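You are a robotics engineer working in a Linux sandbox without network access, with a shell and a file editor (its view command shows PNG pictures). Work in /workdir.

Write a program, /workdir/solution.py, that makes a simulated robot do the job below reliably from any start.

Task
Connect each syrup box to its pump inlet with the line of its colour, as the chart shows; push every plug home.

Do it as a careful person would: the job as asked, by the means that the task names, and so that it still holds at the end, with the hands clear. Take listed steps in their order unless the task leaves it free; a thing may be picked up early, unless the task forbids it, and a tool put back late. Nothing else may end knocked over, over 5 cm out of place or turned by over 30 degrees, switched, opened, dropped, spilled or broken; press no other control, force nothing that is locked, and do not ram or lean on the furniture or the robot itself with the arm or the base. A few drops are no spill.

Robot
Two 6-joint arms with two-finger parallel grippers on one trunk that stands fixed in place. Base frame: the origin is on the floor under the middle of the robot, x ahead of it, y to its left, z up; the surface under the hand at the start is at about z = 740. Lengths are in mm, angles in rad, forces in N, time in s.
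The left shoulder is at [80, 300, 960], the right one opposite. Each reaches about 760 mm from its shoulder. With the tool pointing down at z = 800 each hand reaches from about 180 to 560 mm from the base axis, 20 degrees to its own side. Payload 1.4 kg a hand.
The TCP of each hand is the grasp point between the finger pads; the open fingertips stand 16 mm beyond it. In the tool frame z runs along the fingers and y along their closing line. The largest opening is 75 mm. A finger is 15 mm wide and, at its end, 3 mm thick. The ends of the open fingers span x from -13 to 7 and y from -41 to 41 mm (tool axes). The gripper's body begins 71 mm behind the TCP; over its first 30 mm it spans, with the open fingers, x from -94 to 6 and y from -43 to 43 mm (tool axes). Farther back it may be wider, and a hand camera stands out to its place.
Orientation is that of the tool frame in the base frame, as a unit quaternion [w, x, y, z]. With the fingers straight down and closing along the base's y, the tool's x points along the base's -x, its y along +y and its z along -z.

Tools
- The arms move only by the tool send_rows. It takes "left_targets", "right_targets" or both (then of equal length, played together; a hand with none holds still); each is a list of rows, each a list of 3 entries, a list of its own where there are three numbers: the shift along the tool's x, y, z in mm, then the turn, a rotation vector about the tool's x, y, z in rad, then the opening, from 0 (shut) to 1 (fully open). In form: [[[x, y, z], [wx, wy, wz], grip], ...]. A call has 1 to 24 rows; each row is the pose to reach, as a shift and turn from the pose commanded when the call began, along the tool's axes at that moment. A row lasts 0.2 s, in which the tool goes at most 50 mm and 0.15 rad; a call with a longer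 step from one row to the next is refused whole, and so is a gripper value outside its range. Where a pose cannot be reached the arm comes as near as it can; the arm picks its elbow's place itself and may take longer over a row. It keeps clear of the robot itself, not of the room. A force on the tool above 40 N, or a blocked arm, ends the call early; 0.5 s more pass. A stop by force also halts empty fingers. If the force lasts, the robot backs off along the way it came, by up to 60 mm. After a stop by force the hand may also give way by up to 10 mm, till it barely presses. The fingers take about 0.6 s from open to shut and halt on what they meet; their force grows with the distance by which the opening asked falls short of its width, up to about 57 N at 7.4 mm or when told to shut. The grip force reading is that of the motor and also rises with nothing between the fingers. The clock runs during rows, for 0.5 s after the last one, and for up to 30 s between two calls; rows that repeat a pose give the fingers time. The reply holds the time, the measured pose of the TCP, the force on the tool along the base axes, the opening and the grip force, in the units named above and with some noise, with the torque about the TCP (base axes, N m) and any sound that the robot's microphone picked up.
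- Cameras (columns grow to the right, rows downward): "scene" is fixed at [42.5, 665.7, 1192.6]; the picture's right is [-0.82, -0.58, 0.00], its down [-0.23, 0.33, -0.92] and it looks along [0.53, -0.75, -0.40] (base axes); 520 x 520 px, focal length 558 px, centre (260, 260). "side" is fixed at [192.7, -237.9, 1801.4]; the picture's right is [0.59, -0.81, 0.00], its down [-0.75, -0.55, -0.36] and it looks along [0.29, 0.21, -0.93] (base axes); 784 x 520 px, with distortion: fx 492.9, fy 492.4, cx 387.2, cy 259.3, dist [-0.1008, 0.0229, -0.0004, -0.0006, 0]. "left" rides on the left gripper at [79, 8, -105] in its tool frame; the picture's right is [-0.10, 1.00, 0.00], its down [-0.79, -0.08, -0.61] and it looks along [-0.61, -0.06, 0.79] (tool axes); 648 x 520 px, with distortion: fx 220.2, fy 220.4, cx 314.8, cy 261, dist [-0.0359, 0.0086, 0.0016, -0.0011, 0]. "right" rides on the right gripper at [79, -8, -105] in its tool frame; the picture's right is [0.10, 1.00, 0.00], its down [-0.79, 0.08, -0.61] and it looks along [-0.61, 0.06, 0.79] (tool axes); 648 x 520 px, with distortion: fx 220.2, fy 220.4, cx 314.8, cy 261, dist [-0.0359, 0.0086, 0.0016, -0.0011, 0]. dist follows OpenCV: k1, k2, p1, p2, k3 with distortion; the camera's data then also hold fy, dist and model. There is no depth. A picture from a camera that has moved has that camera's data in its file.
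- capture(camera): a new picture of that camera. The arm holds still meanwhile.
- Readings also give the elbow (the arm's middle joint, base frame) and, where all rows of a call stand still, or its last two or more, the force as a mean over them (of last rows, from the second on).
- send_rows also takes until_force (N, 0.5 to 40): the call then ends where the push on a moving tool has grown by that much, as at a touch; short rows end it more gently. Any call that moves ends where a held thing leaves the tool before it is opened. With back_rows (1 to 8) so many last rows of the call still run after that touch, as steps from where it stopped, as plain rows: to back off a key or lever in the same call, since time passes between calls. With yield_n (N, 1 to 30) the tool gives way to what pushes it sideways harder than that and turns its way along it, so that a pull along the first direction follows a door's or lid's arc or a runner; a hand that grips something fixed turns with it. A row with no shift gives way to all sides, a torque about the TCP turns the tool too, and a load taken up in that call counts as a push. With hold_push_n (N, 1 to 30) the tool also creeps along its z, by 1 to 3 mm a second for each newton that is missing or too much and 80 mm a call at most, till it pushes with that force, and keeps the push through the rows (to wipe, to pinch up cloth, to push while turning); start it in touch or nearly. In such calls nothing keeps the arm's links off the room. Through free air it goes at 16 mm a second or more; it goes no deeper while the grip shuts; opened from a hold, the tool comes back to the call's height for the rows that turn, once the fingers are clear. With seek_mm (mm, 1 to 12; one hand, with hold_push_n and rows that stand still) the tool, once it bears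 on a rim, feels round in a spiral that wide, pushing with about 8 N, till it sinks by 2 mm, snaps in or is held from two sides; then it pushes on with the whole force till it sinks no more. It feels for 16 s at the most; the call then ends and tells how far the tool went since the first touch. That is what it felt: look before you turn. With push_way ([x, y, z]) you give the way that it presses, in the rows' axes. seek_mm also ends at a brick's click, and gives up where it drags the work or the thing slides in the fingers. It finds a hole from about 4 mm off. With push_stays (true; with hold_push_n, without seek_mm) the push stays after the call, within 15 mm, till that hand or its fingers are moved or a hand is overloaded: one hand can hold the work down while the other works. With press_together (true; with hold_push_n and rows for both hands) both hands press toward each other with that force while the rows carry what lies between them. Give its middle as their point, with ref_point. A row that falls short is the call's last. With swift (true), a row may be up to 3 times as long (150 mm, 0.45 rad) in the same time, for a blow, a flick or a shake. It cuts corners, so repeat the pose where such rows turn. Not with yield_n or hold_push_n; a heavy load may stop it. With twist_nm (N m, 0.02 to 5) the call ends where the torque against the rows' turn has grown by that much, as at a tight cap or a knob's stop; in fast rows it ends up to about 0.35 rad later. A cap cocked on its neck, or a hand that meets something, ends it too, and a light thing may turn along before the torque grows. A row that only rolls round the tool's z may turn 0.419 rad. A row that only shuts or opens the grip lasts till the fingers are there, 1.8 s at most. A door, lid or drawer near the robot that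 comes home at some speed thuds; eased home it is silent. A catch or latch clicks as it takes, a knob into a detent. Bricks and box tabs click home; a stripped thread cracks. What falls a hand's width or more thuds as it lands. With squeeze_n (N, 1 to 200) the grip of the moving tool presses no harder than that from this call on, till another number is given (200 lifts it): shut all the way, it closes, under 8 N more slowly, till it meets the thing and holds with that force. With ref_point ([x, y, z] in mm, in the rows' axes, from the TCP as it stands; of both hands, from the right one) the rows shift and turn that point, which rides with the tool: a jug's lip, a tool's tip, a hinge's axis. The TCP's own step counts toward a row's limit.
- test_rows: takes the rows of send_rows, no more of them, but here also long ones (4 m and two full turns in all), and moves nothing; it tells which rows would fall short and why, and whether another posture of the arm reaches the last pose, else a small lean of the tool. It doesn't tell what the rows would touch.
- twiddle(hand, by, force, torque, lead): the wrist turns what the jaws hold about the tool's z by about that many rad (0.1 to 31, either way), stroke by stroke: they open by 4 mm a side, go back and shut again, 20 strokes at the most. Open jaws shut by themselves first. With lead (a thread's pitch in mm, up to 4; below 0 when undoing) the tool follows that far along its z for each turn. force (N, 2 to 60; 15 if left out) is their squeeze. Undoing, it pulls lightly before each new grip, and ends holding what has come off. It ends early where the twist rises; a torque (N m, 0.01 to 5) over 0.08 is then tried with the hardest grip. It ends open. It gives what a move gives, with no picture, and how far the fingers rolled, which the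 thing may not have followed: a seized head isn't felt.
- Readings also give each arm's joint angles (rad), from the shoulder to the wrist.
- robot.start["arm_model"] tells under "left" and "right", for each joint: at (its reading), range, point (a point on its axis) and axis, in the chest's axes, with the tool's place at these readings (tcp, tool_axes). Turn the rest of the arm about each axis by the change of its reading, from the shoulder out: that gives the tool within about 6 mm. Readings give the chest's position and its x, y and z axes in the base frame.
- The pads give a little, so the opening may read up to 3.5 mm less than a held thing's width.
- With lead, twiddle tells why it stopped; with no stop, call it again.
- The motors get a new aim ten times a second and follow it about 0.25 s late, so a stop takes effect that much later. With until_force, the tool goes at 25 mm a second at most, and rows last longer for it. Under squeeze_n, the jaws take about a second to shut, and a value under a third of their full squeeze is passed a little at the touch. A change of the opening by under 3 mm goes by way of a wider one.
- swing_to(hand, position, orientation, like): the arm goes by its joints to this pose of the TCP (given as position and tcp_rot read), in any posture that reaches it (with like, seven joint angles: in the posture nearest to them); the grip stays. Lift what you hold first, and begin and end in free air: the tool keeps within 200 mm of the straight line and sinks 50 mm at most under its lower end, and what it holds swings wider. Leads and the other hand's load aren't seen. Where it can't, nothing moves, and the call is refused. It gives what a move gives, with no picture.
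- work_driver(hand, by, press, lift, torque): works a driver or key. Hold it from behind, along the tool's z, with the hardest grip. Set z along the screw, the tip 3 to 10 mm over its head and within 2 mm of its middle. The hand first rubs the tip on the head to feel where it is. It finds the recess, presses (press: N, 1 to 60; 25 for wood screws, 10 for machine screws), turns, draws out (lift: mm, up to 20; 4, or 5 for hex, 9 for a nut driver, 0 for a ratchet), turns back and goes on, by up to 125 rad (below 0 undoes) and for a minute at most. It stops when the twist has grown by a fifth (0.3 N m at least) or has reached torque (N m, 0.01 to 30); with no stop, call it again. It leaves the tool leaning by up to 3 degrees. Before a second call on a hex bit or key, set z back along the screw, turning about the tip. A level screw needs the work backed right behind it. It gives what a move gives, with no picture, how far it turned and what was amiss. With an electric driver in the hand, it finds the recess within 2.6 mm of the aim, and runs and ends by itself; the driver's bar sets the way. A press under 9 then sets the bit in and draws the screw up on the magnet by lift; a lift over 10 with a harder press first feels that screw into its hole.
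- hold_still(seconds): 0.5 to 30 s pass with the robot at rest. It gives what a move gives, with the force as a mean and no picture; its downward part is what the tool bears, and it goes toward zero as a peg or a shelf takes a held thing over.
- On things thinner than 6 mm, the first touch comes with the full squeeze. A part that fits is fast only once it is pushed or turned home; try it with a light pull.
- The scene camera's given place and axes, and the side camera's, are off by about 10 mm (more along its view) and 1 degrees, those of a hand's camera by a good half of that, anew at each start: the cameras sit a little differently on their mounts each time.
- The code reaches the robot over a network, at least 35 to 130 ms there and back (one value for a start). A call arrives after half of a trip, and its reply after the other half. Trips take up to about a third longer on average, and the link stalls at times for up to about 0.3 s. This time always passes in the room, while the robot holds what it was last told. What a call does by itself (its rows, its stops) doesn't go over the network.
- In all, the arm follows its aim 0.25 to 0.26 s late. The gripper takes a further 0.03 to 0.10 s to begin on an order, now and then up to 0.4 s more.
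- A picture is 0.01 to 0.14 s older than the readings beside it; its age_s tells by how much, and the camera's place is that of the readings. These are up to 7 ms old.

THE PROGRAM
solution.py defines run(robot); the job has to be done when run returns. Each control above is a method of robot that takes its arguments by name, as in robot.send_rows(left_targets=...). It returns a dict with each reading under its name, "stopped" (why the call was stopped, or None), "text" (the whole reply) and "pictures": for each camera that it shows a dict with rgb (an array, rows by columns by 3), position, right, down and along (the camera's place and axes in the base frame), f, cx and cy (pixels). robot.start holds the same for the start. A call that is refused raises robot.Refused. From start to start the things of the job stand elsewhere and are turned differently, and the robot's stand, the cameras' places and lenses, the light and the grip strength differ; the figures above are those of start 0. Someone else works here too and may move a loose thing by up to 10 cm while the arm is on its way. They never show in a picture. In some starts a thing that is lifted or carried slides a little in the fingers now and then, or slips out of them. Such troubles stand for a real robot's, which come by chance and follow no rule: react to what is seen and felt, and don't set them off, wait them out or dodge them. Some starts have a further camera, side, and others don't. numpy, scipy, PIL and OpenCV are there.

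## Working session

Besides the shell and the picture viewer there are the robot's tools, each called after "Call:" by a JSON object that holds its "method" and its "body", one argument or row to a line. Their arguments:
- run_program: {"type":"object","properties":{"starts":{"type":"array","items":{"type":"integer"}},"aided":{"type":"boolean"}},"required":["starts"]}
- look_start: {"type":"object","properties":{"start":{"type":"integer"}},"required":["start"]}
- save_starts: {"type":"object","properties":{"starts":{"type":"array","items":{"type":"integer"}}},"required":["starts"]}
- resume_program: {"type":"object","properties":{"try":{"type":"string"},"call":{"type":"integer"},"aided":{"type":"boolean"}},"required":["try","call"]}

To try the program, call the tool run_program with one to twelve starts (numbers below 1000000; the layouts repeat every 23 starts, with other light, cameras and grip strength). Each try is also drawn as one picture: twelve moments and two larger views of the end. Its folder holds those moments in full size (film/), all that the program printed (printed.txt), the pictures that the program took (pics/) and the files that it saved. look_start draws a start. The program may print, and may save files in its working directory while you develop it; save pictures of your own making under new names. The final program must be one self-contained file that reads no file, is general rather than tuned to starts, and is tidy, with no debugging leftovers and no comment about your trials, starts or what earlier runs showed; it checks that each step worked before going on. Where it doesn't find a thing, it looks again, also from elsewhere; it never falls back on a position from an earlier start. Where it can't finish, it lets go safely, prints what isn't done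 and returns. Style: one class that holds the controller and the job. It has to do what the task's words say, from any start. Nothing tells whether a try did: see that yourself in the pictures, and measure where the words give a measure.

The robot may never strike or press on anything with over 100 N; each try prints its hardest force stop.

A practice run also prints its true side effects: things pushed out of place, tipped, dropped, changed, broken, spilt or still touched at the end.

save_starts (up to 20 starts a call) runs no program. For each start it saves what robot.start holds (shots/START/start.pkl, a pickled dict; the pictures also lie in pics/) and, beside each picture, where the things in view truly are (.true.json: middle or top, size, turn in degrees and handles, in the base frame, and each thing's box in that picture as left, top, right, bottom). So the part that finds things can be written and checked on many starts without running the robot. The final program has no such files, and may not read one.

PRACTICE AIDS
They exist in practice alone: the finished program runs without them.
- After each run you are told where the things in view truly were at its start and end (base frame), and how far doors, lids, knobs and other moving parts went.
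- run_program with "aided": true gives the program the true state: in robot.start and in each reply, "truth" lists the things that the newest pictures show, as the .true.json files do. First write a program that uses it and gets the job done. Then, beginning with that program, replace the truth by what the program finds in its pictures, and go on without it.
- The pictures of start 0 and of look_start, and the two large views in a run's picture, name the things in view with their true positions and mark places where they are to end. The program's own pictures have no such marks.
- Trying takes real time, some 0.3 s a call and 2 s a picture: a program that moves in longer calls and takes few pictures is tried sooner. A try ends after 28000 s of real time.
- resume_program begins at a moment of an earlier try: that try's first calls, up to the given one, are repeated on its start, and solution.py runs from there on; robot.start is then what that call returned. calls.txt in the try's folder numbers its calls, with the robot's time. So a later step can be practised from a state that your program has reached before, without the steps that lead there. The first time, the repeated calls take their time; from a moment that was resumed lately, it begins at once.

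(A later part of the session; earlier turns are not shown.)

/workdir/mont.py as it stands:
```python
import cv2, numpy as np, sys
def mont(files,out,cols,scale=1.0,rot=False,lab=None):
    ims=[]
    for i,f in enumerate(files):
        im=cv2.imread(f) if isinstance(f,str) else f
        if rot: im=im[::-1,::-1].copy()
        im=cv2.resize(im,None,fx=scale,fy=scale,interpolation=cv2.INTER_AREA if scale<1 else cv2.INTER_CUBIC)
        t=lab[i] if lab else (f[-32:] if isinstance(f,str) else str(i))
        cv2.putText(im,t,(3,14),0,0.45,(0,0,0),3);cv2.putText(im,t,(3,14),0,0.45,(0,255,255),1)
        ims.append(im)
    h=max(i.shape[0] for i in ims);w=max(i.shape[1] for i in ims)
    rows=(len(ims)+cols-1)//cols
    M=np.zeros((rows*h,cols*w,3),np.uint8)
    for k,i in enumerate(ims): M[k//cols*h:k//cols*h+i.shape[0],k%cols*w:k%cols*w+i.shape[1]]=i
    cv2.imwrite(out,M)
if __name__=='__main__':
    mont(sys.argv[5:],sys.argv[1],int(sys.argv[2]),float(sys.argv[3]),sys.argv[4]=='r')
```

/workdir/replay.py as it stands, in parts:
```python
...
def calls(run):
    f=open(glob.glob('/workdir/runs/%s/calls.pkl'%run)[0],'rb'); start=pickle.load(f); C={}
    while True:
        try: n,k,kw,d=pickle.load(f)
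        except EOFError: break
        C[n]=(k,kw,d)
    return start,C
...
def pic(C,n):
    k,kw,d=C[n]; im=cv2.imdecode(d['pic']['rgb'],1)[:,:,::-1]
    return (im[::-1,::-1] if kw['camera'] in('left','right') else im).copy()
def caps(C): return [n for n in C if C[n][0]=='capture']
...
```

Call:
{"method": "run_program", "body": {
  "starts": [6900,6901,6902,6903,6914,6915,6918,6919,6922,6924,6907,6911]
}}

```text
start 6900: the program ran to its end; ended at 652 s after 437 calls; force stops 1, the hardest at 40 N; side effects: none; picture: runs/030_start6900/film.png
truly, at the start (base frame, mm): red line middle [415.0, -178.0, 744.0]; red plug middle [417.0, 124.0, 749.0], turned 179.0 degrees; red plug middle [415.0, -480.0, 749.0], turned 0.0 degrees; yellow line middle [448.0, -157.0, 747.0]; yellow plug middle [480.0, 135.0, 749.0], turned -13.0 degrees; yellow plug middle [472.0, -451.0, 749.0], turned -180.0 degrees; blue line middle [329.0, -71.0, 744.0]; blue plug middle [328.0, 231.0, 749.0], turned 8.0 degrees; blue plug middle [330.0, -373.0, 749.0], turned 3.0 degrees; orange line middle [494.0, -58.0, 744.0]; orange plug middle [497.0, 243.0, 749.0], turned 2.0 degrees; orange plug middle [463.0, -357.0, 749.0], turned -26.0 degrees; green line middle [480.0, -22.0, 745.0]; green plug middle [445.0, 275.0, 749.0], turned -1.0 degrees; green plug middle [512.0, -319.0, 749.0], turned -174.0 degrees; syrup pump unit middle [620.0, -38.0, 800.0], turned -90.0 degrees
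truly, at the end (base frame, mm): red line middle [425.0, 76.0, 758.0]; red plug middle [533.0, 289.0, 785.0], turned -71.0 degrees; red plug middle [533.0, -38.0, 785.0], turned 92.0 degrees; yellow line middle [441.0, -26.0, 762.0]; yellow plug middle [530.0, 166.0, 785.0], turned 83.0 degrees; yellow plug middle [533.0, -84.0, 785.0], turned -90.0 degrees; blue line middle [412.0, -140.0, 763.0]; blue plug middle [533.0, 54.0, 785.0], turned -87.0 degrees; blue plug middle [533.0, -235.0, 785.0], turned -89.0 degrees; orange line middle [430.0, -200.0, 761.0]; orange plug middle [533.0, 8.0, 785.0], turned 90.0 degrees; orange plug middle [533.0, -360.0, 785.0], turned -90.0 degrees; green line middle [456.0, -244.0, 771.0]; green plug middle [533.0, -130.0, 785.0], turned -92.0 degrees; green plug middle [533.0, -485.0, 785.0], turned -90.0 degrees; cola syrup box middle [621.0, 289.0, 807.0], turned -90.0 degrees
Every plug snapped home.

start 6901: the program ran to its end; ended at 705 s after 474 calls; force stops 0; side effects: none; picture: runs/030_start6901/film.png
truly, at the start (base frame, mm): red line middle [416.0, 26.0, 744.0]; red plug middle [420.0, 324.0, 749.0], turned 165.0 degrees; red plug middle [383.0, -270.0, 749.0], turned -17.0 degrees; yellow line middle [496.0, 115.0, 744.0]; yellow plug middle [492.0, 418.0, 749.0], turned 1.0 degrees; yellow plug middle [498.0, -187.0, 749.0], turned 180.0 degrees; blue line middle [331.0, 138.0, 744.0]; blue plug middle [324.0, 440.0, 749.0], turned 9.0 degrees; blue plug middle [338.0, -164.0, 749.0], turned 4.0 degrees; orange line middle [433.0, 233.0, 744.0]; orange plug middle [418.0, 535.0, 749.0], turned 3.0 degrees; orange plug middle [446.0, -69.0, 749.0], turned -178.0 degrees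; green line middle [421.0, 134.0, 747.0]; green plug middle [398.0, 429.0, 749.0], turned 170.0 degrees; green plug middle [528.0, -145.0, 749.0], turned 18.0 degrees; ginger syrup box middle [617.0, -296.0, 807.0], turned -91.0 degrees
truly, at the end (base frame, mm): red line middle [395.0, 319.0, 758.0]; red plug middle [533.0, 485.0, 785.0], turned -89.0 degrees; red plug middle [533.0, 162.0, 785.0], turned -92.0 degrees; yellow line middle [414.0, 174.0, 761.0]; yellow plug middle [533.0, 360.0, 785.0], turned -89.0 degrees; yellow plug middle [533.0, 116.0, 785.0], turned 93.0 degrees; blue line middle [411.0, 62.0, 764.0]; blue plug middle [533.0, 254.0, 785.0], turned -85.0 degrees; blue plug middle [533.0, -35.0, 785.0], turned -89.0 degrees; orange line middle [427.0, 62.0, 762.0]; orange plug middle [533.0, 208.0, 785.0], turned -91.0 degrees; orange plug middle [533.0, -160.0, 785.0], turned 92.0 degrees; green line middle [419.0, -74.0, 764.0]; green plug middle [533.0, 70.0, 785.0], turned -90.0 degrees; green plug middle [532.0, -293.0, 785.0], turned 88.0 degrees; lemon syrup box middle [621.0, 360.0, 807.0], turned -90.0 degrees
Every plug snapped home.

start 6902: the program ran to its end; ended at 713 s after 487 calls; force stops 1, the hardest at 40 N; side effects: none; picture: runs/030_start6902/film.png
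truly, at the start (base frame, mm): red line middle [415.0, -122.0, 746.0]; red plug middle [417.0, 175.0, 749.0], turned -163.0 degrees; red plug middle [395.0, -420.0, 749.0], turned -1.0 degrees; yellow line middle [503.0, -36.0, 744.0]; yellow plug middle [497.0, 266.0, 749.0], turned 1.0 degrees; yellow plug middle [508.0, -338.0, 749.0], turned -180.0 degrees; blue line middle [335.0, -65.0, 744.0]; blue plug middle [336.0, 237.0, 749.0], turned 7.0 degrees; blue plug middle [335.0, -367.0, 749.0], turned 2.0 degrees; orange line middle [443.0, 65.0, 744.0]; orange plug middle [447.0, 368.0, 749.0], turned -1.0 degrees; orange plug middle [435.0, -236.0, 749.0], turned 171.0 degrees; green line middle [408.0, -94.0, 744.0]; green plug middle [372.0, 204.0, 749.0], turned 1.0 degrees; green plug middle [441.0, -391.0, 749.0], turned 7.0 degrees; tonic syrup box middle [620.0, -185.0, 807.0], turned -90.0 degrees
truly, at the end (base frame, mm): red line middle [438.0, 105.0, 766.0]; red plug middle [529.0, 336.0, 785.0], turned 95.0 degrees; red plug middle [533.0, 12.0, 785.0], turned 90.0 degrees; yellow line middle [405.0, 43.0, 760.0]; yellow plug middle [533.0, 210.0, 785.0], turned 79.0 degrees; yellow plug middle [533.0, -34.0, 785.0], turned 92.0 degrees; blue line middle [389.0, -45.0, 758.0]; blue plug middle [533.0, 104.0, 785.0], turned -86.0 degrees; blue plug middle [533.0, -185.0, 785.0], turned -90.0 degrees; orange line middle [430.0, -84.0, 761.0]; orange plug middle [533.0, 58.0, 785.0], turned 85.0 degrees; orange plug middle [533.0, -310.0, 785.0], turned -90.0 degrees; green line middle [422.0, -211.0, 765.0]; green plug middle [533.0, -80.0, 785.0], turned -87.0 degrees; green plug middle [529.0, -436.0, 785.0], turned -108.0 degrees; cola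 syrup box middle [617.0, 344.0, 807.0], turned -85.0 degrees
Every plug snapped home.

start 6903: the program ran to its end; ended at 756 s after 489 calls; force stops 0; side effects: none; picture: runs/030_start6903/film.png
truly, at the start (base frame, mm): red line middle [420.0, -184.0, 744.0]; red plug middle [411.0, 118.0, 749.0], turned -178.0 degrees; red plug middle [432.0, -485.0, 749.0], turned 3.0 degrees; yellow line middle [500.0, -112.0, 744.0]; yellow plug middle [497.0, 190.0, 749.0], turned 1.0 degrees; yellow plug middle [502.0, -414.0, 749.0], turned 180.0 degrees; blue line middle [363.0, -218.0, 744.0]; blue plug middle [356.0, 84.0, 749.0], turned -179.0 degrees; blue plug middle [377.0, -520.0, 749.0], turned 4.0 degrees; orange line middle [450.0, -88.0, 744.0]; orange plug middle [451.0, 214.0, 749.0], turned 0.0 degrees; orange plug middle [447.0, -390.0, 749.0], turned 179.0 degrees; green line middle [414.0, -59.0, 746.0]; green plug middle [397.0, 236.0, 749.0], turned 178.0 degrees; green plug middle [527.0, -329.0, 749.0], turned 29.0 degrees; lemon syrup box middle [620.0, 160.0, 807.0], turned -90.0 degrees
truly, at the end (base frame, mm): red line middle [416.0, 74.0, 761.0]; red plug middle [515.0, 293.0, 785.0], turned 97.0 degrees; red plug middle [533.0, -38.0, 785.0], turned 91.0 degrees; yellow line middle [473.0, -22.0, 758.0]; yellow plug middle [533.0, 160.0, 785.0], turned -117.0 degrees; yellow plug middle [533.0, -84.0, 785.0], turned 91.0 degrees; blue line middle [412.0, -141.0, 763.0]; blue plug middle [533.0, 54.0, 785.0], turned 80.0 degrees; blue plug middle [533.0, -235.0, 785.0], turned -79.0 degrees; orange line middle [410.0, -184.0, 755.0]; orange plug middle [533.0, 8.0, 785.0], turned -88.0 degrees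; orange plug middle [533.0, -360.0, 785.0], turned 93.0 degrees; green line middle [455.0, -245.0, 772.0]; green plug middle [532.0, -130.0, 785.0], turned -91.0 degrees; green plug middle [527.0, -489.0, 785.0], turned 82.0 degrees; cola syrup box middle [603.0, 302.0, 807.0], turned -84.0 degrees
Every plug snapped home.

start 6914: the program ran to its end; ended at 807 s after 525 calls; force stops 0; side effects: none; picture: runs/030_start6914/film.png
truly, at the start (base frame, mm): red line middle [443.0, -119.0, 746.0]; red plug middle [430.0, 177.0, 749.0], turned -166.0 degrees; red plug middle [416.0, -415.0, 749.0], turned 179.0 degrees; yellow line middle [503.0, -130.0, 744.0]; yellow plug middle [501.0, 173.0, 749.0], turned 1.0 degrees; yellow plug middle [503.0, -432.0, 749.0], turned 180.0 degrees; blue line middle [340.0, -96.0, 744.0]; blue plug middle [343.0, 206.0, 749.0], turned 7.0 degrees; blue plug middle [337.0, -398.0, 749.0], turned 2.0 degrees; orange line middle [471.0, 2.0, 750.0]; orange plug middle [393.0, 282.0, 749.0], turned 9.0 degrees; orange plug middle [447.0, -281.0, 749.0], turned 157.0 degrees; green line middle [474.0, -23.0, 747.0]; green plug middle [452.0, 267.0, 749.0], turned -164.0 degrees; green plug middle [379.0, -294.0, 749.0], turned -32.0 degrees; cola syrup box middle [620.0, 285.0, 807.0], turned -90.0 degrees
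truly, at the end (base frame, mm): red line middle [447.0, 51.0, 771.0]; red plug middle [533.0, 284.0, 785.0], turned -89.0 degrees; red plug middle [533.0, -38.0, 785.0], turned 91.0 degrees; yellow line middle [406.0, -10.0, 755.0]; yellow plug middle [532.0, 160.0, 785.0], turned 89.0 degrees; yellow plug middle [533.0, -84.0, 785.0], turned 89.0 degrees; blue line middle [415.0, -105.0, 767.0]; blue plug middle [533.0, 54.0, 785.0], turned -89.0 degrees; blue plug middle [533.0, -235.0, 785.0], turned -91.0 degrees; orange line middle [431.0, -159.0, 763.0]; orange plug middle [533.0, 8.0, 785.0], turned -89.0 degrees; orange plug middle [533.0, -360.0, 785.0], turned -87.0 degrees; green line middle [444.0, -251.0, 768.0]; green plug middle [533.0, -130.0, 785.0], turned -90.0 degrees; green plug middle [532.0, -491.0, 785.0], turned -92.0 degrees; cola syrup box middle [621.0, 285.0, 807.0], turned -90.0 degrees
Every plug snapped home.

start 6915: the program ran to its end; ended at 844 s after 570 calls; force stops 0; side effects: none; picture: runs/030_start6915/film.png
truly, at the start (base frame, mm): red line middle [312.0, 140.0, 745.0]; red plug middle [303.0, 440.0, 749.0], turned 176.0 degrees; red plug middle [364.0, -156.0, 749.0], turned 7.0 degrees; yellow line middle [472.0, -41.0, 745.0]; yellow plug middle [468.0, 260.0, 749.0], turned 0.0 degrees; yellow plug middle [449.0, -340.0, 749.0], turned 171.0 degrees; blue line middle [354.0, 143.0, 744.0]; blue plug middle [395.0, 441.0, 749.0], turned -10.0 degrees; blue plug middle [294.0, -151.0, 749.0], turned 174.0 degrees; orange line middle [456.0, 95.0, 744.0]; orange plug middle [453.0, 397.0, 749.0], turned 180.0 degrees; orange plug middle [484.0, -205.0, 749.0], turned 4.0 degrees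; green line middle [298.0, 45.0, 745.0]; green plug middle [278.0, 346.0, 749.0], turned 6.0 degrees; green plug middle [327.0, -255.0, 749.0], turned -178.0 degrees; lemon syrup box middle [570.0, 310.0, 807.0], turned -90.0 degrees
truly, at the end (base frame, mm): red line middle [356.0, 238.0, 763.0]; red plug middle [483.0, 435.0, 785.0], turned 90.0 degrees; red plug middle [483.0, 112.0, 785.0], turned 92.0 degrees; yellow line middle [361.0, 133.0, 765.0]; yellow plug middle [483.0, 310.0, 785.0], turned 99.0 degrees; yellow plug middle [483.0, 66.0, 785.0], turned 92.0 degrees; blue line middle [354.0, 96.0, 762.0]; blue plug middle [483.0, 204.0, 785.0], turned -89.0 degrees; blue plug middle [483.0, -85.0, 785.0], turned -91.0 degrees; orange line middle [356.0, -14.0, 758.0]; orange plug middle [483.0, 158.0, 785.0], turned 89.0 degrees; orange plug middle [483.0, -210.0, 785.0], turned 90.0 degrees; green line middle [358.0, -136.0, 759.0]; green plug middle [483.0, 20.0, 785.0], turned -77.0 degrees; green plug middle [483.0, -341.0, 785.0], turned -94.0 degrees; ginger syrup box middle [571.0, -341.0, 807.0], turned -90.0 degrees
Every plug snapped home.

start 6918: the program ran to its end; ended at 1508 s after 952 calls; force stops 2, the hardest at 40 N; side effects: none; picture: runs/030_start6918/film.png
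truly, at the start (base frame, mm): red line middle [376.0, -122.0, 746.0]; red plug middle [357.0, 178.0, 750.0], turned -3.0 degrees; red plug middle [395.0, -423.0, 749.0], turned -178.0 degrees; yellow line middle [453.0, -104.0, 744.0]; yellow plug middle [460.0, 198.0, 749.0], turned -1.0 degrees; yellow plug middle [443.0, -406.0, 749.0], turned 178.0 degrees; blue line middle [286.0, -64.0, 744.0]; blue plug middle [293.0, 238.0, 749.0], turned 6.0 degrees; blue plug middle [280.0, -366.0, 749.0], turned 1.0 degrees; orange line middle [415.0, 49.0, 744.0]; orange plug middle [429.0, 351.0, 749.0], turned -4.0 degrees; orange plug middle [438.0, -249.0, 749.0], turned -165.0 degrees; green line middle [360.0, -26.0, 745.0]; green plug middle [387.0, 274.0, 749.0], turned 173.0 degrees; green plug middle [341.0, -326.0, 749.0], turned -5.0 degrees; tonic syrup box middle [570.0, -185.0, 807.0], turned -90.0 degrees
truly, at the end (base frame, mm): red line middle [340.0, 155.0, 767.0]; red plug middle [482.0, 339.0, 785.0], turned -87.0 degrees; red plug middle [470.0, 32.0, 785.0], turned -98.0 degrees; yellow line middle [382.0, 179.0, 757.0]; yellow plug middle [483.0, 210.0, 785.0], turned 89.0 degrees; yellow plug middle [465.0, -14.0, 785.0], turned 93.0 degrees; blue line middle [343.0, -47.0, 760.0]; blue plug middle [480.0, 123.0, 785.0], turned -93.0 degrees; blue plug middle [483.0, -185.0, 785.0], turned 91.0 degrees; orange line middle [363.0, -97.0, 758.0]; orange plug middle [475.0, 78.0, 785.0], turned 38.0 degrees; orange plug middle [483.0, -310.0, 785.0], turned -91.0 degrees; green line middle [309.0, 95.0, 734.0]; green plug middle [458.0, -59.0, 785.0], turned 84.0 degrees; green plug middle [220.0, 108.0, 537.0], turned -142.0 degrees;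 mango syrup box middle [571.0, -310.0, 807.0], turned -90.0 degrees
Not done: green line not home in the green socket

start 6919: the program ran to its end; ended at 696 s after 448 calls; force stops 0; side effects: none; picture: runs/030_start6919/film.png
truly, at the start (base frame, mm): red line middle [465.0, -194.0, 744.0]; red plug middle [420.0, 105.0, 749.0], turned -172.0 degrees; red plug middle [512.0, -492.0, 749.0], turned 9.0 degrees; yellow line middle [479.0, -64.0, 745.0]; yellow plug middle [486.0, 237.0, 749.0], turned -10.0 degrees; yellow plug middle [518.0, -363.0, 749.0], turned -166.0 degrees; blue line middle [345.0, -65.0, 744.0]; blue plug middle [345.0, 237.0, 749.0], turned 6.0 degrees; blue plug middle [345.0, -367.0, 749.0], turned 2.0 degrees; orange line middle [491.0, 10.0, 744.0]; orange plug middle [471.0, 310.0, 749.0], turned -5.0 degrees; orange plug middle [517.0, -290.0, 749.0], turned -177.0 degrees; green line middle [399.0, -48.0, 744.0]; green plug middle [408.0, 254.0, 749.0], turned 178.0 degrees; green plug middle [391.0, -350.0, 749.0], turned -1.0 degrees; syrup pump unit middle [620.0, 12.0, 800.0], turned -90.0 degrees
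truly, at the end (base frame, mm): red line middle [423.0, 120.0, 765.0]; red plug middle [528.0, 341.0, 785.0], turned 96.0 degrees; red plug middle [533.0, 12.0, 785.0], turned 91.0 degrees; yellow line middle [419.0, 23.0, 761.0]; yellow plug middle [533.0, 212.0, 785.0], turned 154.0 degrees; yellow plug middle [533.0, -34.0, 785.0], turned 91.0 degrees; blue line middle [389.0, -46.0, 760.0]; blue plug middle [533.0, 104.0, 785.0], turned -86.0 degrees; blue plug middle [533.0, -185.0, 785.0], turned -92.0 degrees; orange line middle [419.0, -105.0, 758.0]; orange plug middle [533.0, 58.0, 785.0], turned 65.0 degrees; orange plug middle [533.0, -310.0, 785.0], turned -90.0 degrees; green line middle [434.0, -204.0, 770.0]; green plug middle [533.0, -79.0, 785.0], turned 86.0 degrees; green plug middle [533.0, -435.0, 785.0], turned -90.0 degrees; mango syrup box middle [621.0, -310.0, 807.0], turned -90.0 degrees
Every plug snapped home.

start 6922: the program ran to its end; ended at 620 s after 406 calls; force stops 0; side effects: none; picture: runs/030_start6922/film.png
truly, at the start (base frame, mm): red line middle [367.0, 85.0, 744.0]; red plug middle [368.0, 387.0, 749.0], turned 179.0 degrees; red plug middle [368.0, -217.0, 749.0], turned 1.0 degrees; yellow line middle [455.0, 106.0, 744.0]; yellow plug middle [447.0, 409.0, 749.0], turned 2.0 degrees; yellow plug middle [461.0, -195.0, 749.0], turned -179.0 degrees; blue line middle [293.0, 120.0, 744.0]; blue plug middle [291.0, 422.0, 749.0], turned 8.0 degrees; blue plug middle [295.0, -182.0, 749.0], turned 3.0 degrees; orange line middle [406.0, 89.0, 744.0]; orange plug middle [404.0, 391.0, 749.0], turned 1.0 degrees; orange plug middle [406.0, -213.0, 749.0], turned 180.0 degrees; green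 line middle [332.0, 208.0, 744.0]; green plug middle [341.0, 510.0, 749.0], turned 178.0 degrees; green plug middle [323.0, -93.0, 749.0], turned -1.0 degrees; ginger syrup box middle [567.0, -295.0, 807.0], turned -91.0 degrees
truly, at the end (base frame, mm): red line middle [384.0, 268.0, 765.0]; red plug middle [482.0, 491.0, 785.0], turned 91.0 degrees; red plug middle [483.0, 162.0, 785.0], turned 90.0 degrees; yellow line middle [362.0, 182.0, 761.0]; yellow plug middle [483.0, 360.0, 785.0], turned 90.0 degrees; yellow plug middle [483.0, 117.0, 785.0], turned 91.0 degrees; blue line middle [365.0, 54.0, 768.0]; blue plug middle [483.0, 254.0, 785.0], turned -85.0 degrees; blue plug middle [483.0, -35.0, 785.0], turned -90.0 degrees; orange line middle [368.0, 48.0, 759.0]; orange plug middle [483.0, 209.0, 785.0], turned -84.0 degrees; orange plug middle [483.0, -160.0, 785.0], turned -90.0 degrees; green line middle [379.0, -62.0, 769.0]; green plug middle [483.0, 71.0, 785.0], turned 87.0 degrees; green plug middle [482.0, -293.0, 785.0], turned -91.0 degrees; ginger syrup box middle [570.0, -295.0, 807.0], turned -91.0 degrees
Every plug snapped home.

start 6924: the program ran to its end; ended at 987 s after 629 calls; force stops 0; side effects: none; picture: runs/030_start6924/film.png
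truly, at the start (base frame, mm): red line middle [416.0, 26.0, 744.0]; red plug middle [420.0, 324.0, 749.0], turned 165.0 degrees; red plug middle [383.0, -270.0, 749.0], turned -17.0 degrees; yellow line middle [496.0, 115.0, 744.0]; yellow plug middle [492.0, 418.0, 749.0], turned 1.0 degrees; yellow plug middle [498.0, -186.0, 749.0], turned -180.0 degrees; blue line middle [331.0, 138.0, 744.0]; blue plug middle [324.0, 440.0, 749.0], turned 9.0 degrees; blue plug middle [338.0, -164.0, 749.0], turned 4.0 degrees; orange line middle [433.0, 233.0, 744.0]; orange plug middle [417.0, 535.0, 749.0], turned 3.0 degrees; orange plug middle [446.0, -69.0, 749.0], turned -178.0 degrees; green line middle [421.0, 135.0, 747.0]; green plug middle [398.0, 429.0, 749.0], turned 170.0 degrees; green plug middle [528.0, -144.0, 749.0], turned 18.0 degrees; ginger syrup box middle [617.0, -295.0, 807.0], turned -91.0 degrees
truly, at the end (base frame, mm): red line middle [412.0, 284.0, 761.0]; red plug middle [533.0, 485.0, 784.0], turned -91.0 degrees; red plug middle [533.0, 162.0, 785.0], turned 95.0 degrees; yellow line middle [391.0, 207.0, 757.0]; yellow plug middle [533.0, 360.0, 785.0], turned -88.0 degrees; yellow plug middle [533.0, 116.0, 785.0], turned 92.0 degrees; blue line middle [349.0, 171.0, 698.0]; blue plug middle [533.0, 254.0, 785.0], turned -84.0 degrees; blue plug middle [264.0, 178.0, 465.0], turned 116.0 degrees; orange line middle [413.0, 54.0, 762.0]; orange plug middle [533.0, 209.0, 785.0], turned -89.0 degrees; orange plug middle [533.0, -160.0, 785.0], turned -91.0 degrees; green line middle [463.0, -45.0, 774.0]; green plug middle [533.0, 71.0, 785.0], turned -92.0 degrees; green plug middle [532.0, -293.0, 785.0], turned 87.0 degrees; cola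 syrup box middle [621.0, 485.0, 807.0], turned -90.0 degrees
Not done: blue line not home in the blue socket

start 6907: the program ran to its end; ended at 588 s after 401 calls; force stops 0; side effects: none; picture: runs/030_start6907/film.png
truly, at the start (base frame, mm): red line middle [367.0, 85.0, 744.0]; red plug middle [368.0, 387.0, 749.0], turned 179.0 degrees; red plug middle [368.0, -217.0, 749.0], turned 1.0 degrees; yellow line middle [450.0, 209.0, 744.0]; yellow plug middle [465.0, 511.0, 749.0], turned -2.0 degrees; yellow plug middle [434.0, -92.0, 749.0], turned 177.0 degrees; blue line middle [293.0, 26.0, 744.0]; blue plug middle [274.0, 328.0, 749.0], turned 9.0 degrees; blue plug middle [313.0, -275.0, 749.0], turned 5.0 degrees; orange line middle [407.0, 110.0, 744.0]; orange plug middle [403.0, 412.0, 749.0], turned 1.0 degrees; orange plug middle [407.0, -192.0, 749.0], turned 180.0 degrees; green line middle [304.0, 147.0, 744.0]; green plug middle [288.0, 449.0, 749.0], turned -177.0 degrees; green plug middle [321.0, -155.0, 749.0], turned 4.0 degrees; ginger syrup box middle [561.0, -299.0, 807.0], turned -100.0 degrees
truly, at the end (base frame, mm): red line middle [367.0, 277.0, 763.0]; red plug middle [483.0, 485.0, 785.0], turned 93.0 degrees; red plug middle [483.0, 163.0, 785.0], turned -90.0 degrees; yellow line middle [381.0, 210.0, 766.0]; yellow plug middle [483.0, 360.0, 785.0], turned -90.0 degrees; yellow plug middle [483.0, 117.0, 785.0], turned -89.0 degrees; blue line middle [338.0, 101.0, 759.0]; blue plug middle [483.0, 254.0, 785.0], turned -88.0 degrees; blue plug middle [483.0, -35.0, 785.0], turned -90.0 degrees; orange line middle [370.0, 50.0, 758.0]; orange plug middle [483.0, 209.0, 785.0], turned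 91.0 degrees; orange plug middle [483.0, -160.0, 785.0], turned -90.0 degrees; green line middle [383.0, -47.0, 769.0]; green plug middle [483.0, 71.0, 785.0], turned 87.0 degrees; green plug middle [476.0, -285.0, 785.0], turned 106.0 degrees; ginger syrup box middle [563.0, -299.0, 807.0], turned -100.0 degrees
Every plug snapped home.

start 6911: the program ran to its end; ended at 586 s after 405 calls; force stops 0; side effects: none; picture: runs/030_start6911/film.png
truly, at the start (base frame, mm): red line middle [367.0, -65.0, 744.0]; red plug middle [368.0, 237.0, 749.0], turned 179.0 degrees; red plug middle [368.0, -367.0, 749.0], turned 1.0 degrees; yellow line middle [425.0, -110.0, 744.0]; yellow plug middle [420.0, 193.0, 749.0], turned 1.0 degrees; yellow plug middle [429.0, -411.0, 749.0], turned -180.0 degrees; blue line middle [271.0, -15.0, 744.0]; blue plug middle [271.0, 287.0, 749.0], turned 8.0 degrees; blue plug middle [272.0, -317.0, 749.0], turned 3.0 degrees; orange line middle [398.0, 24.0, 744.0]; orange plug middle [389.0, 326.0, 749.0], turned 2.0 degrees; orange plug middle [404.0, -278.0, 749.0], turned -179.0 degrees; green line middle [312.0, -4.0, 744.0]; green plug middle [310.0, 298.0, 749.0], turned 180.0 degrees; green plug middle [314.0, -306.0, 749.0], turned 1.0 degrees; tonic syrup box middle [570.0, -185.0, 807.0], turned -90.0 degrees
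truly, at the end (base frame, mm): red line middle [370.0, 120.0, 763.0]; red plug middle [478.0, 338.0, 785.0], turned -81.0 degrees; red plug middle [483.0, 12.0, 785.0], turned 92.0 degrees; yellow line middle [362.0, 27.0, 762.0]; yellow plug middle [483.0, 210.0, 785.0], turned 92.0 degrees; yellow plug middle [483.0, -34.0, 785.0], turned 95.0 degrees; blue line middle [339.0, -47.0, 758.0]; blue plug middle [483.0, 104.0, 785.0], turned -88.0 degrees; blue plug middle [483.0, -185.0, 785.0], turned -91.0 degrees; orange line middle [371.0, -92.0, 759.0]; orange plug middle [483.0, 58.0, 785.0], turned -90.0 degrees; orange plug middle [483.0, -310.0, 785.0], turned -91.0 degrees; green line middle [386.0, -203.0, 772.0]; green plug middle [483.0, -80.0, 785.0], turned 87.0 degrees; green plug middle [483.0, -435.0, 785.0], turned 91.0 degrees; mango syrup box middle [571.0, -310.0, 807.0], turned -90.0 degrees
Every plug snapped home.
```

```bash
cd /workdir && grep -vE "^\s+(F |hard|peck|gap|hold|astray|cover)|present|look_for" runs/030_start6924/printed.txt | cut -c1-190 | head -150
```

```text
Not done: blue line not home in the blue socket
```

```bash
cd /workdir && cat top.py replay.py dev.py | head -150
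```

```text
from replay import *
import re
run=sys.argv[1]; s,C=calls(run); cs=caps(C); a,b=int(sys.argv[2]),int(sys.argv[3])
hs=[int(m) for m in re.findall(r'^(?:HANDLE|TUG) (\d+)',open('runs/'+run+'/log.txt').read(),re.M)]+[cs[-1]]
ims=[];lab=[]
G=np.moveaxis(np.mgrid[640:190:-1.5,480:-480:-1.5,744:745][...,0],0,2)
for n in hs:
    if not a<=n<=b: continue
    two=[c for c in cs if c<=n][-2:]; im=np.zeros(G.shape,'f4')
    for c in two:
        j,v=view_at(s,C,c); t=j.sample(v.rgb,j.project(v,G)); m=v.arm.side*G[...,1]>0; im[m]=t[m]
    ims.append(im[:,:,::-1].clip(0,255).astype('u1').copy()); lab.append(str(n))
mont(ims,'tmp/a.jpg',3,1,lab=lab)
import pickle, numpy as np, cv2, glob, types, sys
np.set_printoptions(precision=2, suppress=True, linewidth=220)
from mont import mont
def source(): return ''.join(open(f).read() for f in sorted(glob.glob('/workdir/parts/*.py')))
import traceback
S=types.ModuleType("S"); S.traceback=traceback; S.log=print; S.H=lambda *a:''; S.G=lambda g: g and ((g.arm.name,g.sense,round(g.tilt*57.3)),round(g.lean*57.3),g.opening,g.direct,round(g.cost,1)); exec(compile(source(),'src','exec'),S.__dict__)
class Fake:
    class Refused(Exception): pass
    n=0
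    def capture(s,camera): return {'pictures':{camera:s.pic}}
def calls(run):
    f=open(glob.glob('/workdir/runs/%s/calls.pkl'%run)[0],'rb'); start=pickle.load(f); C={}
    while True:
        try: n,k,kw,d=pickle.load(f)
        except EOFError: break
        C[n]=(k,kw,d)
    return start,C
def at(start,C,n,job=None):
    k,kw,d=C[n]; st=pickle.loads(d['job'])
    if job is None:
        r=Fake(); r.start=start; job=S.SyrupLines(r); vars(job).update(st)
        for h,a in job.arms.items():
            if not hasattr(a,'held'): a.held=None
            if not hasattr(a,'leash'): a.leash=45
            if not hasattr(a,'strain'): a.strain=np.zeros(6)
            if getattr(a,'gains',None) is None:
                j0=S.SyrupLines(r); r.pic=start['pictures'][h]; j0.snap(j0.arms[h]); a.gains=j0.arms[h].gains
    else:
        job.reading=st['reading']
        for h in job.arms: job.arms[h].joints=st['arms'][h].joints
    p=dict(d['pic']); p['rgb']=cv2.imdecode(p['rgb'],1); job.robot.pic=p; job.robot.truth=d.get('truth')
    return job,job.arms[kw['camera']]
def pic(C,n):
    k,kw,d=C[n]; im=cv2.imdecode(d['pic']['rgb'],1)[:,:,::-1]
    return (im[::-1,::-1] if kw['camera'] in('left','right') else im).copy()
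def caps(C): return [n for n in C if C[n][0]=='capture']
def show(v,*sets,sc=2,crop=None,mask=False):
    im=cv2.resize(v.rgb[:,:,::-1].clip(0,255).astype('u1'),None,fx=sc,fy=sc,interpolation=cv2.INTER_CUBIC)
    if mask: im[cv2.Canny(cv2.resize((v.hand*255).astype('u1'),None,fx=sc,fy=sc),50,100)>0]=(0,255,0)
    for pts,col in zip(sets,[(255,0,255),(255,255,0),(0,255,255)]):
        pts=np.array(pts)
        if len(pts)==0: continue
        if pts.shape[-1]==3: pts=S.SyrupLines.project(v,pts)
        for q in pts: cv2.circle(im,tuple((((q+.5)*sc-.5)*16).astype(int)),12,col,-1,cv2.LINE_AA,4)
    if crop: im=im[crop[1]*sc:crop[3]*sc,crop[0]*sc:crop[2]*sc].copy()
    return im
def fronts(job): return np.vstack([job.front(n)[0]+o[1]@job.front(n)[1].T for n in job.found for o in job.front_outline(n)])
def view_at(start,C,n,search=True):
    j,arm=at(start,C,n); v=j.look(arm,search); return j,v
if __name__=='__main__':
    start,C=calls(sys.argv[1]); cs=caps(C); a,b=int(sys.argv[2]),int(sys.argv[3]); cs=[n for n in cs if a<=n<=b]
    crop=len(sys.argv)>4
    mont([pic(C,n)[170:400,200:460].copy() if crop else pic(C,n) for n in cs],'tmp/a.jpg',4 if len(cs)>6 or crop else 3,(1.5 if crop else 0.65 if len(cs)>6 else 0.8),lab=['%d %s'%(n,C[n][1]['camera']) for n in cs])


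# ======================= development harness =======================
import pickle, time, traceback
np.set_printoptions(precision=2, suppress=True, linewidth=220)
_LOG = open("log.txt", "w")
def log(*a):
    print(*a, file=_LOG, flush=True)
class Rec:
    def __init__(s, robot):
        s.r = robot; s.start = robot.start; s.Refused = robot.Refused; s.n = 0; s.truth = robot.start.get("truth"); s.job = None
        s.f = open("calls.pkl", "wb"); pickle.dump(robot.start, s.f)
    def __getattr__(s, k):
        fn = getattr(s.r, k)
        def g(**kw):
            try: r = fn(**kw)
            except s.Refused as e:
                log("REFUSED", k, e); raise
            s.n += 1
            if r.get("truth"): s.truth = r["truth"]
            if r.get("stopped"): log("#%d STOPPED" % s.n, r["stopped"])
            for line in r["text"].split("\n"):
                if not line.startswith(("clock", "left_", "right_", "chest", "taken", "left joints", "right joints", "truth", "stops so far", "stopped in")): log("#%d   ~" % s.n, line[:200])
            d = {a: b for a, b in r.items() if a not in ("pictures", "text", "left", "right", "scene", "side")}
            if k == "capture":
                p = dict(r["pictures"][kw["camera"]]); p["rgb"] = cv2.imencode(".png", p["rgb"])[1]; d["pic"] = p
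                d["job"] = pickle.dumps({a: b for a, b in vars(s.job).items() if a not in ("robot", "views", "ground") and not callable(b)})
            pickle.dump((s.n, k, kw, d), s.f); s.f.flush()
            return r
        return g
def restore(robot, run, n):
    import glob
    f = open(glob.glob('/workdir/runs/%s/calls.pkl' % run)[0], 'rb'); start = pickle.load(f)
    while True:
        m, k, kw, d = pickle.load(f)
        if m == n: break
    r = Rec(robot); r.start = start; r.n = n
    r.f = open("calls.pkl", "wb"); pickle.dump(start, r.f)
    j = r.job = SyrupLines(r); vars(j).update(pickle.loads(d['job']))
    return r, j
def tr(r, name):
    return [(t['centre'], t.get('yaw'), t.get('tilt')) for t in (r.truth or []) if t['name'].startswith(name)]
def G(g):
    return g and "%s lean%d sk%d o%d %s %.1f" % ((g.arm.name, g.sense, round(g.tilt / DEG)), round(g.lean / DEG), round(g.skew / DEG), g.opening, "direct" if g.direct else "relay", g.cost)
def H(j, arm):
    P, R = j.pose(arm); h = arm.held; c = P + R @ (h.centre + 2 * h.axis); a = R @ h.axis
    o = "held %s %.1f" % (h.centre, np.degrees(np.arctan2(h.axis[2], -h.axis[0])))
    T = tr(j.robot, h.colour + " plug")
    if T:
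        t = min(T, key=lambda t: np.linalg.norm(t[0] - c)); o += " true-est %s yaw %s/%.1f tilt %s/%.1f" % (t[0] - c, t[1], np.degrees(np.arctan2(a[1], a[0])), t[2], np.degrees(np.arccos(a[2])))
    return o
```

```bash
cd /workdir && grep -vE "^\s+(F |hard|peck|gap|hold|astray|cover)|present|look_for|~" runs/030_start6924/log.txt | cut -c1-170 | head -190; python3 top.py 030_start6924 0 700
```

```text
[[529.0, 484.0, 0.0], [530.0, 359.0, 1.0], [534.0, -36.0, 1.0], [535.0, -160.0, 0.0], [533.0, -294.0, -0.0], [532.0, 162.0, 1.0]] {'red': np.int64(2), 'yellow': np.int64(
   ? red pump [ 374. -271.  749.] -107 1.42 ('right', 1, 10) lean0 sk0 o33 relay 3.8 0.4
   ? red red [406. 320. 749.] 79 1.43 ('left', 1, 42) lean0 sk0 o33 direct 0.0 15.1
   ? yellow yellow [478. 414. 749.] 90 1.37 ('left', 1, 42) lean-10 sk0 o33 direct 0.3 8.8
   ? yellow pump [ 487. -186.  749.] -90 1.33 ('right', 1, 42) lean10 sk26 o39 direct 1.2 -0.5
   ? blue pump [310. 435. 749.] 91 1.4 ('left', 1, 42) lean0 sk0 o33 direct 0.0 -5.0
   ? blue blue [ 328. -165.  749.] -87 1.4 ('right', 1, 42) lean0 sk26 o39 direct 0.9 17.5
   ? orange pump [403. 530. 749.] 92 1.34 ('left', 1, 42) lean0 sk0 o33 direct 0.0 0.0
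   ? orange orange [435. -69. 749.] -86 1.31 ('right', 1, 42) lean0 sk26 o39 direct 0.9 32.5
   ? green pump [383. 425. 749.] 80 1.39 ('left', 1, 42) lean0 sk0 o33 direct 0.0 0.0
   ? green green [ 517. -144.  749.] -60 1.28 ('right', 1, 42) lean20 sk0 o26 direct 1.2 14.8
HANDLE 31 46.3 blue pump ('left', 1, 42) lean0 sk0 o33 direct 0.0
  clasp 37 ('left', 1, 42) lean0 sk0 o33 direct 0.0 -3.0 [ 0.05 -1.55  3.82] width 16.9
#67 STOPPED stopped in row 6 (left hand): the arm was blocked; the commanded pose is now the measured one
 DONE 73
   ? red pump [ 374. -275.  749.] -107 1.43 ('right', 1, 10) lean0 sk0 o33 relay 3.8 0.4
   ? red red [407. 317. 749.] 81 1.41 ('left', 1, 42) lean0 sk0 o33 direct 0.0 15.1
   ? yellow yellow [478. 410. 749.] 90 1.45 ('left', 1, 42) lean0 sk-13 o35 direct 0.4 8.9
   ? yellow pump [ 488. -190.  749.] -89 1.33 ('right', 1, 42) lean20 sk13 o35 direct 1.1 -0.5
   ? blue blue [ 328. -187.  749.] -81 1.34 ('right', 1, 42) lean-10 sk13 o35 direct 0.8 9.4
   ? orange pump [404. 527. 749.] 94 1.32 ('left', 1, 42) lean0 sk0 o33 direct 0.0 0.0
   ? orange orange [436. -71. 749.] -87 1.33 ('right', 1, 42) lean0 sk26 o39 direct 0.9 32.6
   ? green pump [384. 422. 749.] 80 1.47 ('left', 1, 42) lean0 sk0 o33 direct 0.0 0.0
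   ? green green [ 519. -150.  749.] -62 1.34 ('right', 1, 42) lean20 sk0 o26 direct 1.2 14.8
HANDLE 78 111.3 yellow pump ('right', 1, 42) lean20 sk13 o35 direct 1.1
  clasp 85 ('right', 1, 42) lean20 sk13 o35 direct 1.1 -3.0 [-0.17  3.49  5.13] width 16.4
 DONE 124
   ? red red [408. 323. 749.] 81 1.44 ('left', 1, 42) lean0 sk0 o33 direct 0.0 15.0
   ? red pump [ 374. -270.  749.] -107 1.42 ('right', 1, 10) lean0 sk0 o33 relay 3.8 0.5
   ? yellow yellow [465. 551. 749.] 100 1.31 ('left', 1, 42) lean0 sk0 o33 direct 0.0 0.5
   ? blue blue [ 328. -182.  749.] -80 1.34 ('right', 1, 42) lean-10 sk13 o35 direct 0.8 9.4
   ? orange pump [404. 531. 749.] 92 1.4 ('left', 1, 42) lean0 sk0 o33 direct 0.0 0.0
   ? orange orange [437. -63. 749.] -81 1.36 ('right', 1, 42) lean0 sk26 o39 direct 0.9 24.1
   ? green pump [379. 432. 749.] 78 1.44 ('left', 1, 42) lean0 sk0 o33 direct 0.0 0.0
   ? green green [ 510. -142.  749.] -66 1.42 ('right', 1, 42) lean20 sk0 o33 direct 0.7 14.2
HANDLE 130 188.2 orange pump ('left', 1, 42) lean0 sk0 o33 direct 0.0
  clasp 136 ('left', 1, 42) lean0 sk0 o33 direct 0.0 -3.0 [ 1.35 -0.11  2.99] width 16.3
#157 STOPPED stopped in row 6 (left hand): the arm was blocked; the commanded pose is now the measured one
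 DONE 163
   ? red pump [ 375. -277.  749.] -106 1.37 ('right', 1, 10) lean0 sk0 o33 relay 3.8 -1.8
   ? red red [398. 299. 749.] 60 1.24 ('left', 1, 42) lean0 sk0 o33 direct 0.0 15.1
   ? yellow yellow [465. 551. 749.] 99 1.34 ('left', 1, 42) lean0 sk0 o33 direct 0.0 0.5
   ? blue blue [ 328. -182.  749.] -80 1.36 ('right', 1, 42) lean0 sk13 o35 direct 0.4 9.1
   ? orange orange [427. -60. 749.] -75 1.36 ('right', 1, 42) lean0 sk13 o35 direct 0.4 15.0
   ? green pump [379. 432. 749.] 77 1.43 ('left', 1, 42) lean0 sk0 o33 direct 0.0 0.0
   ? green green [ 510. -142.  749.] -66 1.44 ('right', 1, 42) lean20 sk0 o33 direct 0.7 14.2
HANDLE 168 242.7 red pump ('right', 1, 10) lean0 sk0 o33 relay 3.8
  clasp 175 ('right', 1, 10) lean0 sk0 o33 relay 3.8 -3.0 [-0.25  0.68  1.55] width 16.6
 set_down 176 (array([ 403.63, -160.  ,  749.  ]), -86) 16.6
   ? red pump [ 405. -225.  749.] -86 1.29 ('right', 1, 25) lean0 sk0 o33 relay 3.5 -1.6
   ? red red [406. 296. 749.] 46 1.28 ('left', 1, 42) lean0 sk0 o33 direct 0.0 15.1
   ? yellow yellow [466. 551. 749.] 99 1.35 ('left', 1, 42) lean0 sk0 o33 direct 0.0 0.5
   ? blue blue [ 327. -182.  749.] -80 1.36 ('right', 1, 42) lean-10 sk13 o35 direct 0.8 9.4
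   ? orange orange [428. -61. 749.] -74 1.42 ('right', 1, 42) lean0 sk13 o35 direct 0.4 14.6
   ? green pump [380. 431. 749.] 77 1.49 ('left', 1, 42) lean0 sk0 o33 direct 0.0 0.0
   ? green green [ 511. -142.  749.] -68 1.4 ('right', 1, 42) lean20 sk0 o33 direct 0.7 14.2
HANDLE 188 280.1 red pump ('right', 1, 25) lean0 sk0 o33 relay 3.5
  clasp 195 ('right', 1, 25) lean0 sk0 o33 relay 3.5 -3.0 [1.45 2.31 1.85] width 16.4
 set_down 196 (array([ 463.56, -160.  ,  749.  ]), -8) 16.4
   ? red red [405. 298. 749.] 44 1.33 ('left', 1, 42) lean0 sk0 o33 direct 0.0 15.1
   ? red pump [ 465. -160.  749.] -3 1.34 ('left', 1, 42) lean0 sk0 o33 direct 0.9 -2.6
   ? yellow yellow [466. 551. 749.] 99 1.35 ('left', 1, 42) lean0 sk0 o33 direct 0.0 0.5
   ? blue blue [ 326. -181.  749.] -73 1.36 ('right', 1, 42) lean0 sk13 o35 direct 0.4 9.0
   ? orange orange [430. -60. 749.] -72 1.43 ('right', 1, 42) lean0 sk13 o35 direct 0.4 22.2
   ? green pump [380. 431. 749.] 77 1.43 ('left', 1, 42) lean0 sk0 o33 direct 0.0 0.0
   ? green green [ 511. -141.  749.] -65 1.34 ('right', 1, 42) lean20 sk0 o33 direct 0.7 14.2
HANDLE 209 317.4 red pump ('left', 1, 42) lean0 sk0 o33 direct 0.9
  clasp 217 ('left', 1, 42) lean0 sk0 o33 direct 0.9 -3.0 [-1.62 -3.77  4.96] width 16.8
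 DONE 243
   ? red red [408. 296. 749.] 47 1.29 ('left', 1, 42) lean0 sk0 o33 direct 0.0 -3.0
   ? yellow yellow [466. 550. 749.] 99 1.34 ('left', 1, 42) lean0 sk0 o33 direct 0.0 0.5
   ? blue blue [ 310. -164.  749.] -68 1.31 ('right', 1, 42) lean0 sk13 o35 direct 0.4 8.9
   ? orange orange [431. -61. 749.] -72 1.41 ('right', 1, 42) lean0 sk13 o35 direct 0.4 14.2
   ? green pump [381. 431. 749.] 77 1.48 ('left', 1, 42) lean0 sk0 o33 direct 0.0 0.0
   ? green green [ 512. -142.  749.] -69 1.43 ('right', 1, 42) lean20 sk0 o33 direct 0.7 14.2
HANDLE 248 378.7 red red ('left', 1, 42) lean0 sk0 o33 direct 0.0
  hoses 13.0
  clasp 254 ('left', 1, 42) lean0 sk0 o26 direct 0.0 5.5 [-1.82 -0.87 -0.22] width 16.5
 INSERT FAILED 268
 set_down 268 (array([424.13, 480.  , 749.  ]), 56) 16.4
   ? red red [424. 486. 749.] 25 1.4 ('left', 1, 42) lean0 sk0 o33 direct 0.0 8.5
   ? yellow yellow [467. 569. 749.] 109 1.34 ('left', 1, 42) lean0 sk-13 o35 direct 0.4 0.9
   ? orange orange [338. 375. 749.] -89 1.03 ('left', 1, 10) lean0 sk0 o33 relay 3.8 4.6
   ? green pump [319. 483. 749.] 97 1.36 ('left', 1, 42) lean0 sk0 o33 direct 0.0 -5.0
   ? green green [491. -86. 749.] -70 1.42 ('right', 1, 42) lean10 sk13 o35 direct 0.8 14.3
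HANDLE 280 430.1 green pump ('left', 1, 42) lean0 sk0 o33 direct 0.0
  clasp 286 ('left', 1, 42) lean0 sk0 o33 direct 0.0 -3.0 [-1.32 -0.8   3.95] width 16.3
 DONE 317
   ? red red [423. 487. 749.] 24 1.39 ('left', 1, 42) lean0 sk0 o33 direct 0.0 8.5
   ? yellow yellow [466. 569. 749.] 111 1.37 ('left', 1, 42) lean0 sk-13 o35 direct 0.4 0.9
   ? orange orange [337. 375. 749.] -93 1.37 ('left', 1, 10) lean0 sk0 o33 relay 3.8 2.5
   ? green green [445. -58. 749.] -99 1.3 ('left', 1, 25) lean0 sk0 o33 relay 3.5 9.0
HANDLE 322 494.0 yellow yellow ('left', 1, 42) lean0 sk-13 o35 direct 0.4
  clasp 328 ('left', 1, 42) lean0 sk-13 o35 direct 0.4 -3.0 [ 1.19 -0.75  3.12] width 16.3
#347 STOPPED stopped in row 6 (left hand): the arm was blocked; the commanded pose is now the measured one
 DONE 353
   ? red red [416. 472. 749.] 9 1.41 ('left', 1, 42) lean0 sk0 o33 direct 0.0 3.5
   ? orange orange [312. 382. 749.] -102 1.47 ('left', 1, -5) lean0 sk0 o33 relay 4.1 3.1
   ? green green [446. -58. 749.] -97 1.37 ('left', 1, 25) lean0 sk0 o33 relay 3.5 9.0
HANDLE 358 545.6 orange orange ('left', 1, -5) lean0 sk0 o33 relay 4.1
  clasp 365 ('left', 1, -5) lean0 sk0 o33 relay 4.1 -3.0 [ 0.37 -2.51  5.37] width 16.9
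 set_down 366 (array([343.96,  40.  , 749.  ]), -60) 16.9
   ? red red [383. 332. 749.] -36 1.05 ('left', 1, 42) lean0 sk0 o33 direct 0.0 -1.6
   ? orange orange [345.  46. 749.] -69 1.41 ('right', 1, 42) lean0 sk26 o39 direct 0.9 -9.4
   ? green green [445. -59. 749.] -99 1.3 ('left', 1, 25) lean0 sk0 o33 relay 3.5 9.1
HANDLE 382 594.3 orange orange ('right', 1, 42) lean0 sk26 o39 direct 0.9
  clasp 389 ('right', 1, 42) lean0 sk26 o39 direct 0.9 -3.0 [1.85 0.21 5.23] width 16.6
 DONE 413
   ? red red [404. 214. 749.] -38 0.78 ('left', 1, 42) lean0 sk0 o33 direct 0.0 -7.7
   ? green green [446. -58. 749.] -108 1.19 ('left', 1, 25) lean0 sk13 o35 relay 3.9 5.9
HANDLE 418 647.4 red red ('left', 1, 42) lean0 sk0 o33 direct 0.0
  hoses 10.0
  clasp 424 ('left', 1, 42) lean0 sk0 o26 direct 0.0 5.5 [5.84 1.23 5.38] width 0.2
 PICK FAILED
   ? red red [409. 232. 749.] -54 1.17 ('left', 1, 42) lean0 sk0 o33 direct 2.5 -6.3
   ? green green [446. -57. 749.] -120 1.27 ('right', -1, 25) lean0 sk0 o33 relay 4.0 5.8
HANDLE 431 670.8 red red ('left', 1, 42) lean0 sk0 o33 direct 2.5
  hoses 10.0
  clasp 437 ('left', 1, 42) lean0 sk0 o26 direct 2.5 5.5 [8.17 4.25 7.89] width 14.5
#461 STOPPED stopped in row 5 (left hand): the held thing left the tool; the commanded pose is now the measured one
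 INSERT FAILED 469
HANDLE 474 728.4 red red push_home
  at 0.875 [-3.14  0.69 -2.18]
   ? green green [446. -56. 749.] -111 1.29 ('left', 1, 25) lean0 sk13 o35 relay 3.9 4.8
HANDLE 491 750.3 green green ('left', 1, 25) lean0 sk13 o35 relay 3.9
  clasp 498 ('left', 1, 25) lean0 sk13 o35 relay 3.9 -3.0 [ 3.4  -2.48  4.43] width 16.7
 set_down 499 (array([ 423.4, -160. ,  749. ]), -79) 16.7
  lag 14
   ? green green [ 391. -151.  749.] -98 1.31 ('right', 1, 42) lean-10 sk26 o39 direct 1.2 3.6
HANDLE 511 794.8 green green ('right', 1, 42) lean-10 sk26 o39 direct 1.2
  clasp 517 ('right', 1, 42) lean-10 sk26 o39 direct 1.2 -3.0 [-0.1  -0.08  3.99] width 16.2
#535 STOPPED stopped in row 1 (right hand): the arm was blocked; the commanded pose is now the measured one
#544 STOPPED stopped in row 6 (right hand): the arm was blocked; the commanded pose is now the measured one
 DONE 550
TUG 567 blue [268. -96. 740.] (array([414., 104., 740.]), 'right', 0.4, 0)
  hose 0 0.0
TUG 583 blue [270. -96. 740.] (array([328., 134., 740.]), 'right', 0.0, 0)
  hose 0 0.0
TUG 600 blue [270. -96. 740.] (array([380., 112., 740.]), 'right', 0.0, 0)
  hose 0 0.0
TUG 617 blue [270. -96. 740.] (array([300., 146., 740.]), 'right', 0.0, 0)
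  hose -16 0.63
END 986.8 [('blue', 'blue')]
```

View /workdir/tmp/a.jpg

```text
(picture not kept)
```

```bash
cd /workdir && grep -n -A4 "^TUG" runs/030_start6924/log.txt | cut -c1-150 | head -40; cat > /tmp/q.py <<'EOF'
from replay import *
s,C=calls('030_start6924'); cs=caps(C)
ns=[min(c for c in cs if c>n) for n in (567,583,600,617)]
mont([pic(C,n) for n in ns],'tmp/a.jpg',2,1.2,lab=[str(n) for n in ns])
EOF
python3 /tmp/q.py
```

```text
327:TUG 567 blue [268. -96. 740.] (array([414., 104., 740.]), 'right', 0.4, 0)
328-  hose 0 0.0
329:TUG 583 blue [270. -96. 740.] (array([328., 134., 740.]), 'right', 0.0, 0)
330-  hose 0 0.0
331:TUG 600 blue [270. -96. 740.] (array([380., 112., 740.]), 'right', 0.0, 0)
332-  hose 0 0.0
333:TUG 617 blue [270. -96. 740.] (array([300., 146., 740.]), 'right', 0.0, 0)
334-  hose -16 0.63
335-END 986.8 [('blue', 'blue')]
```

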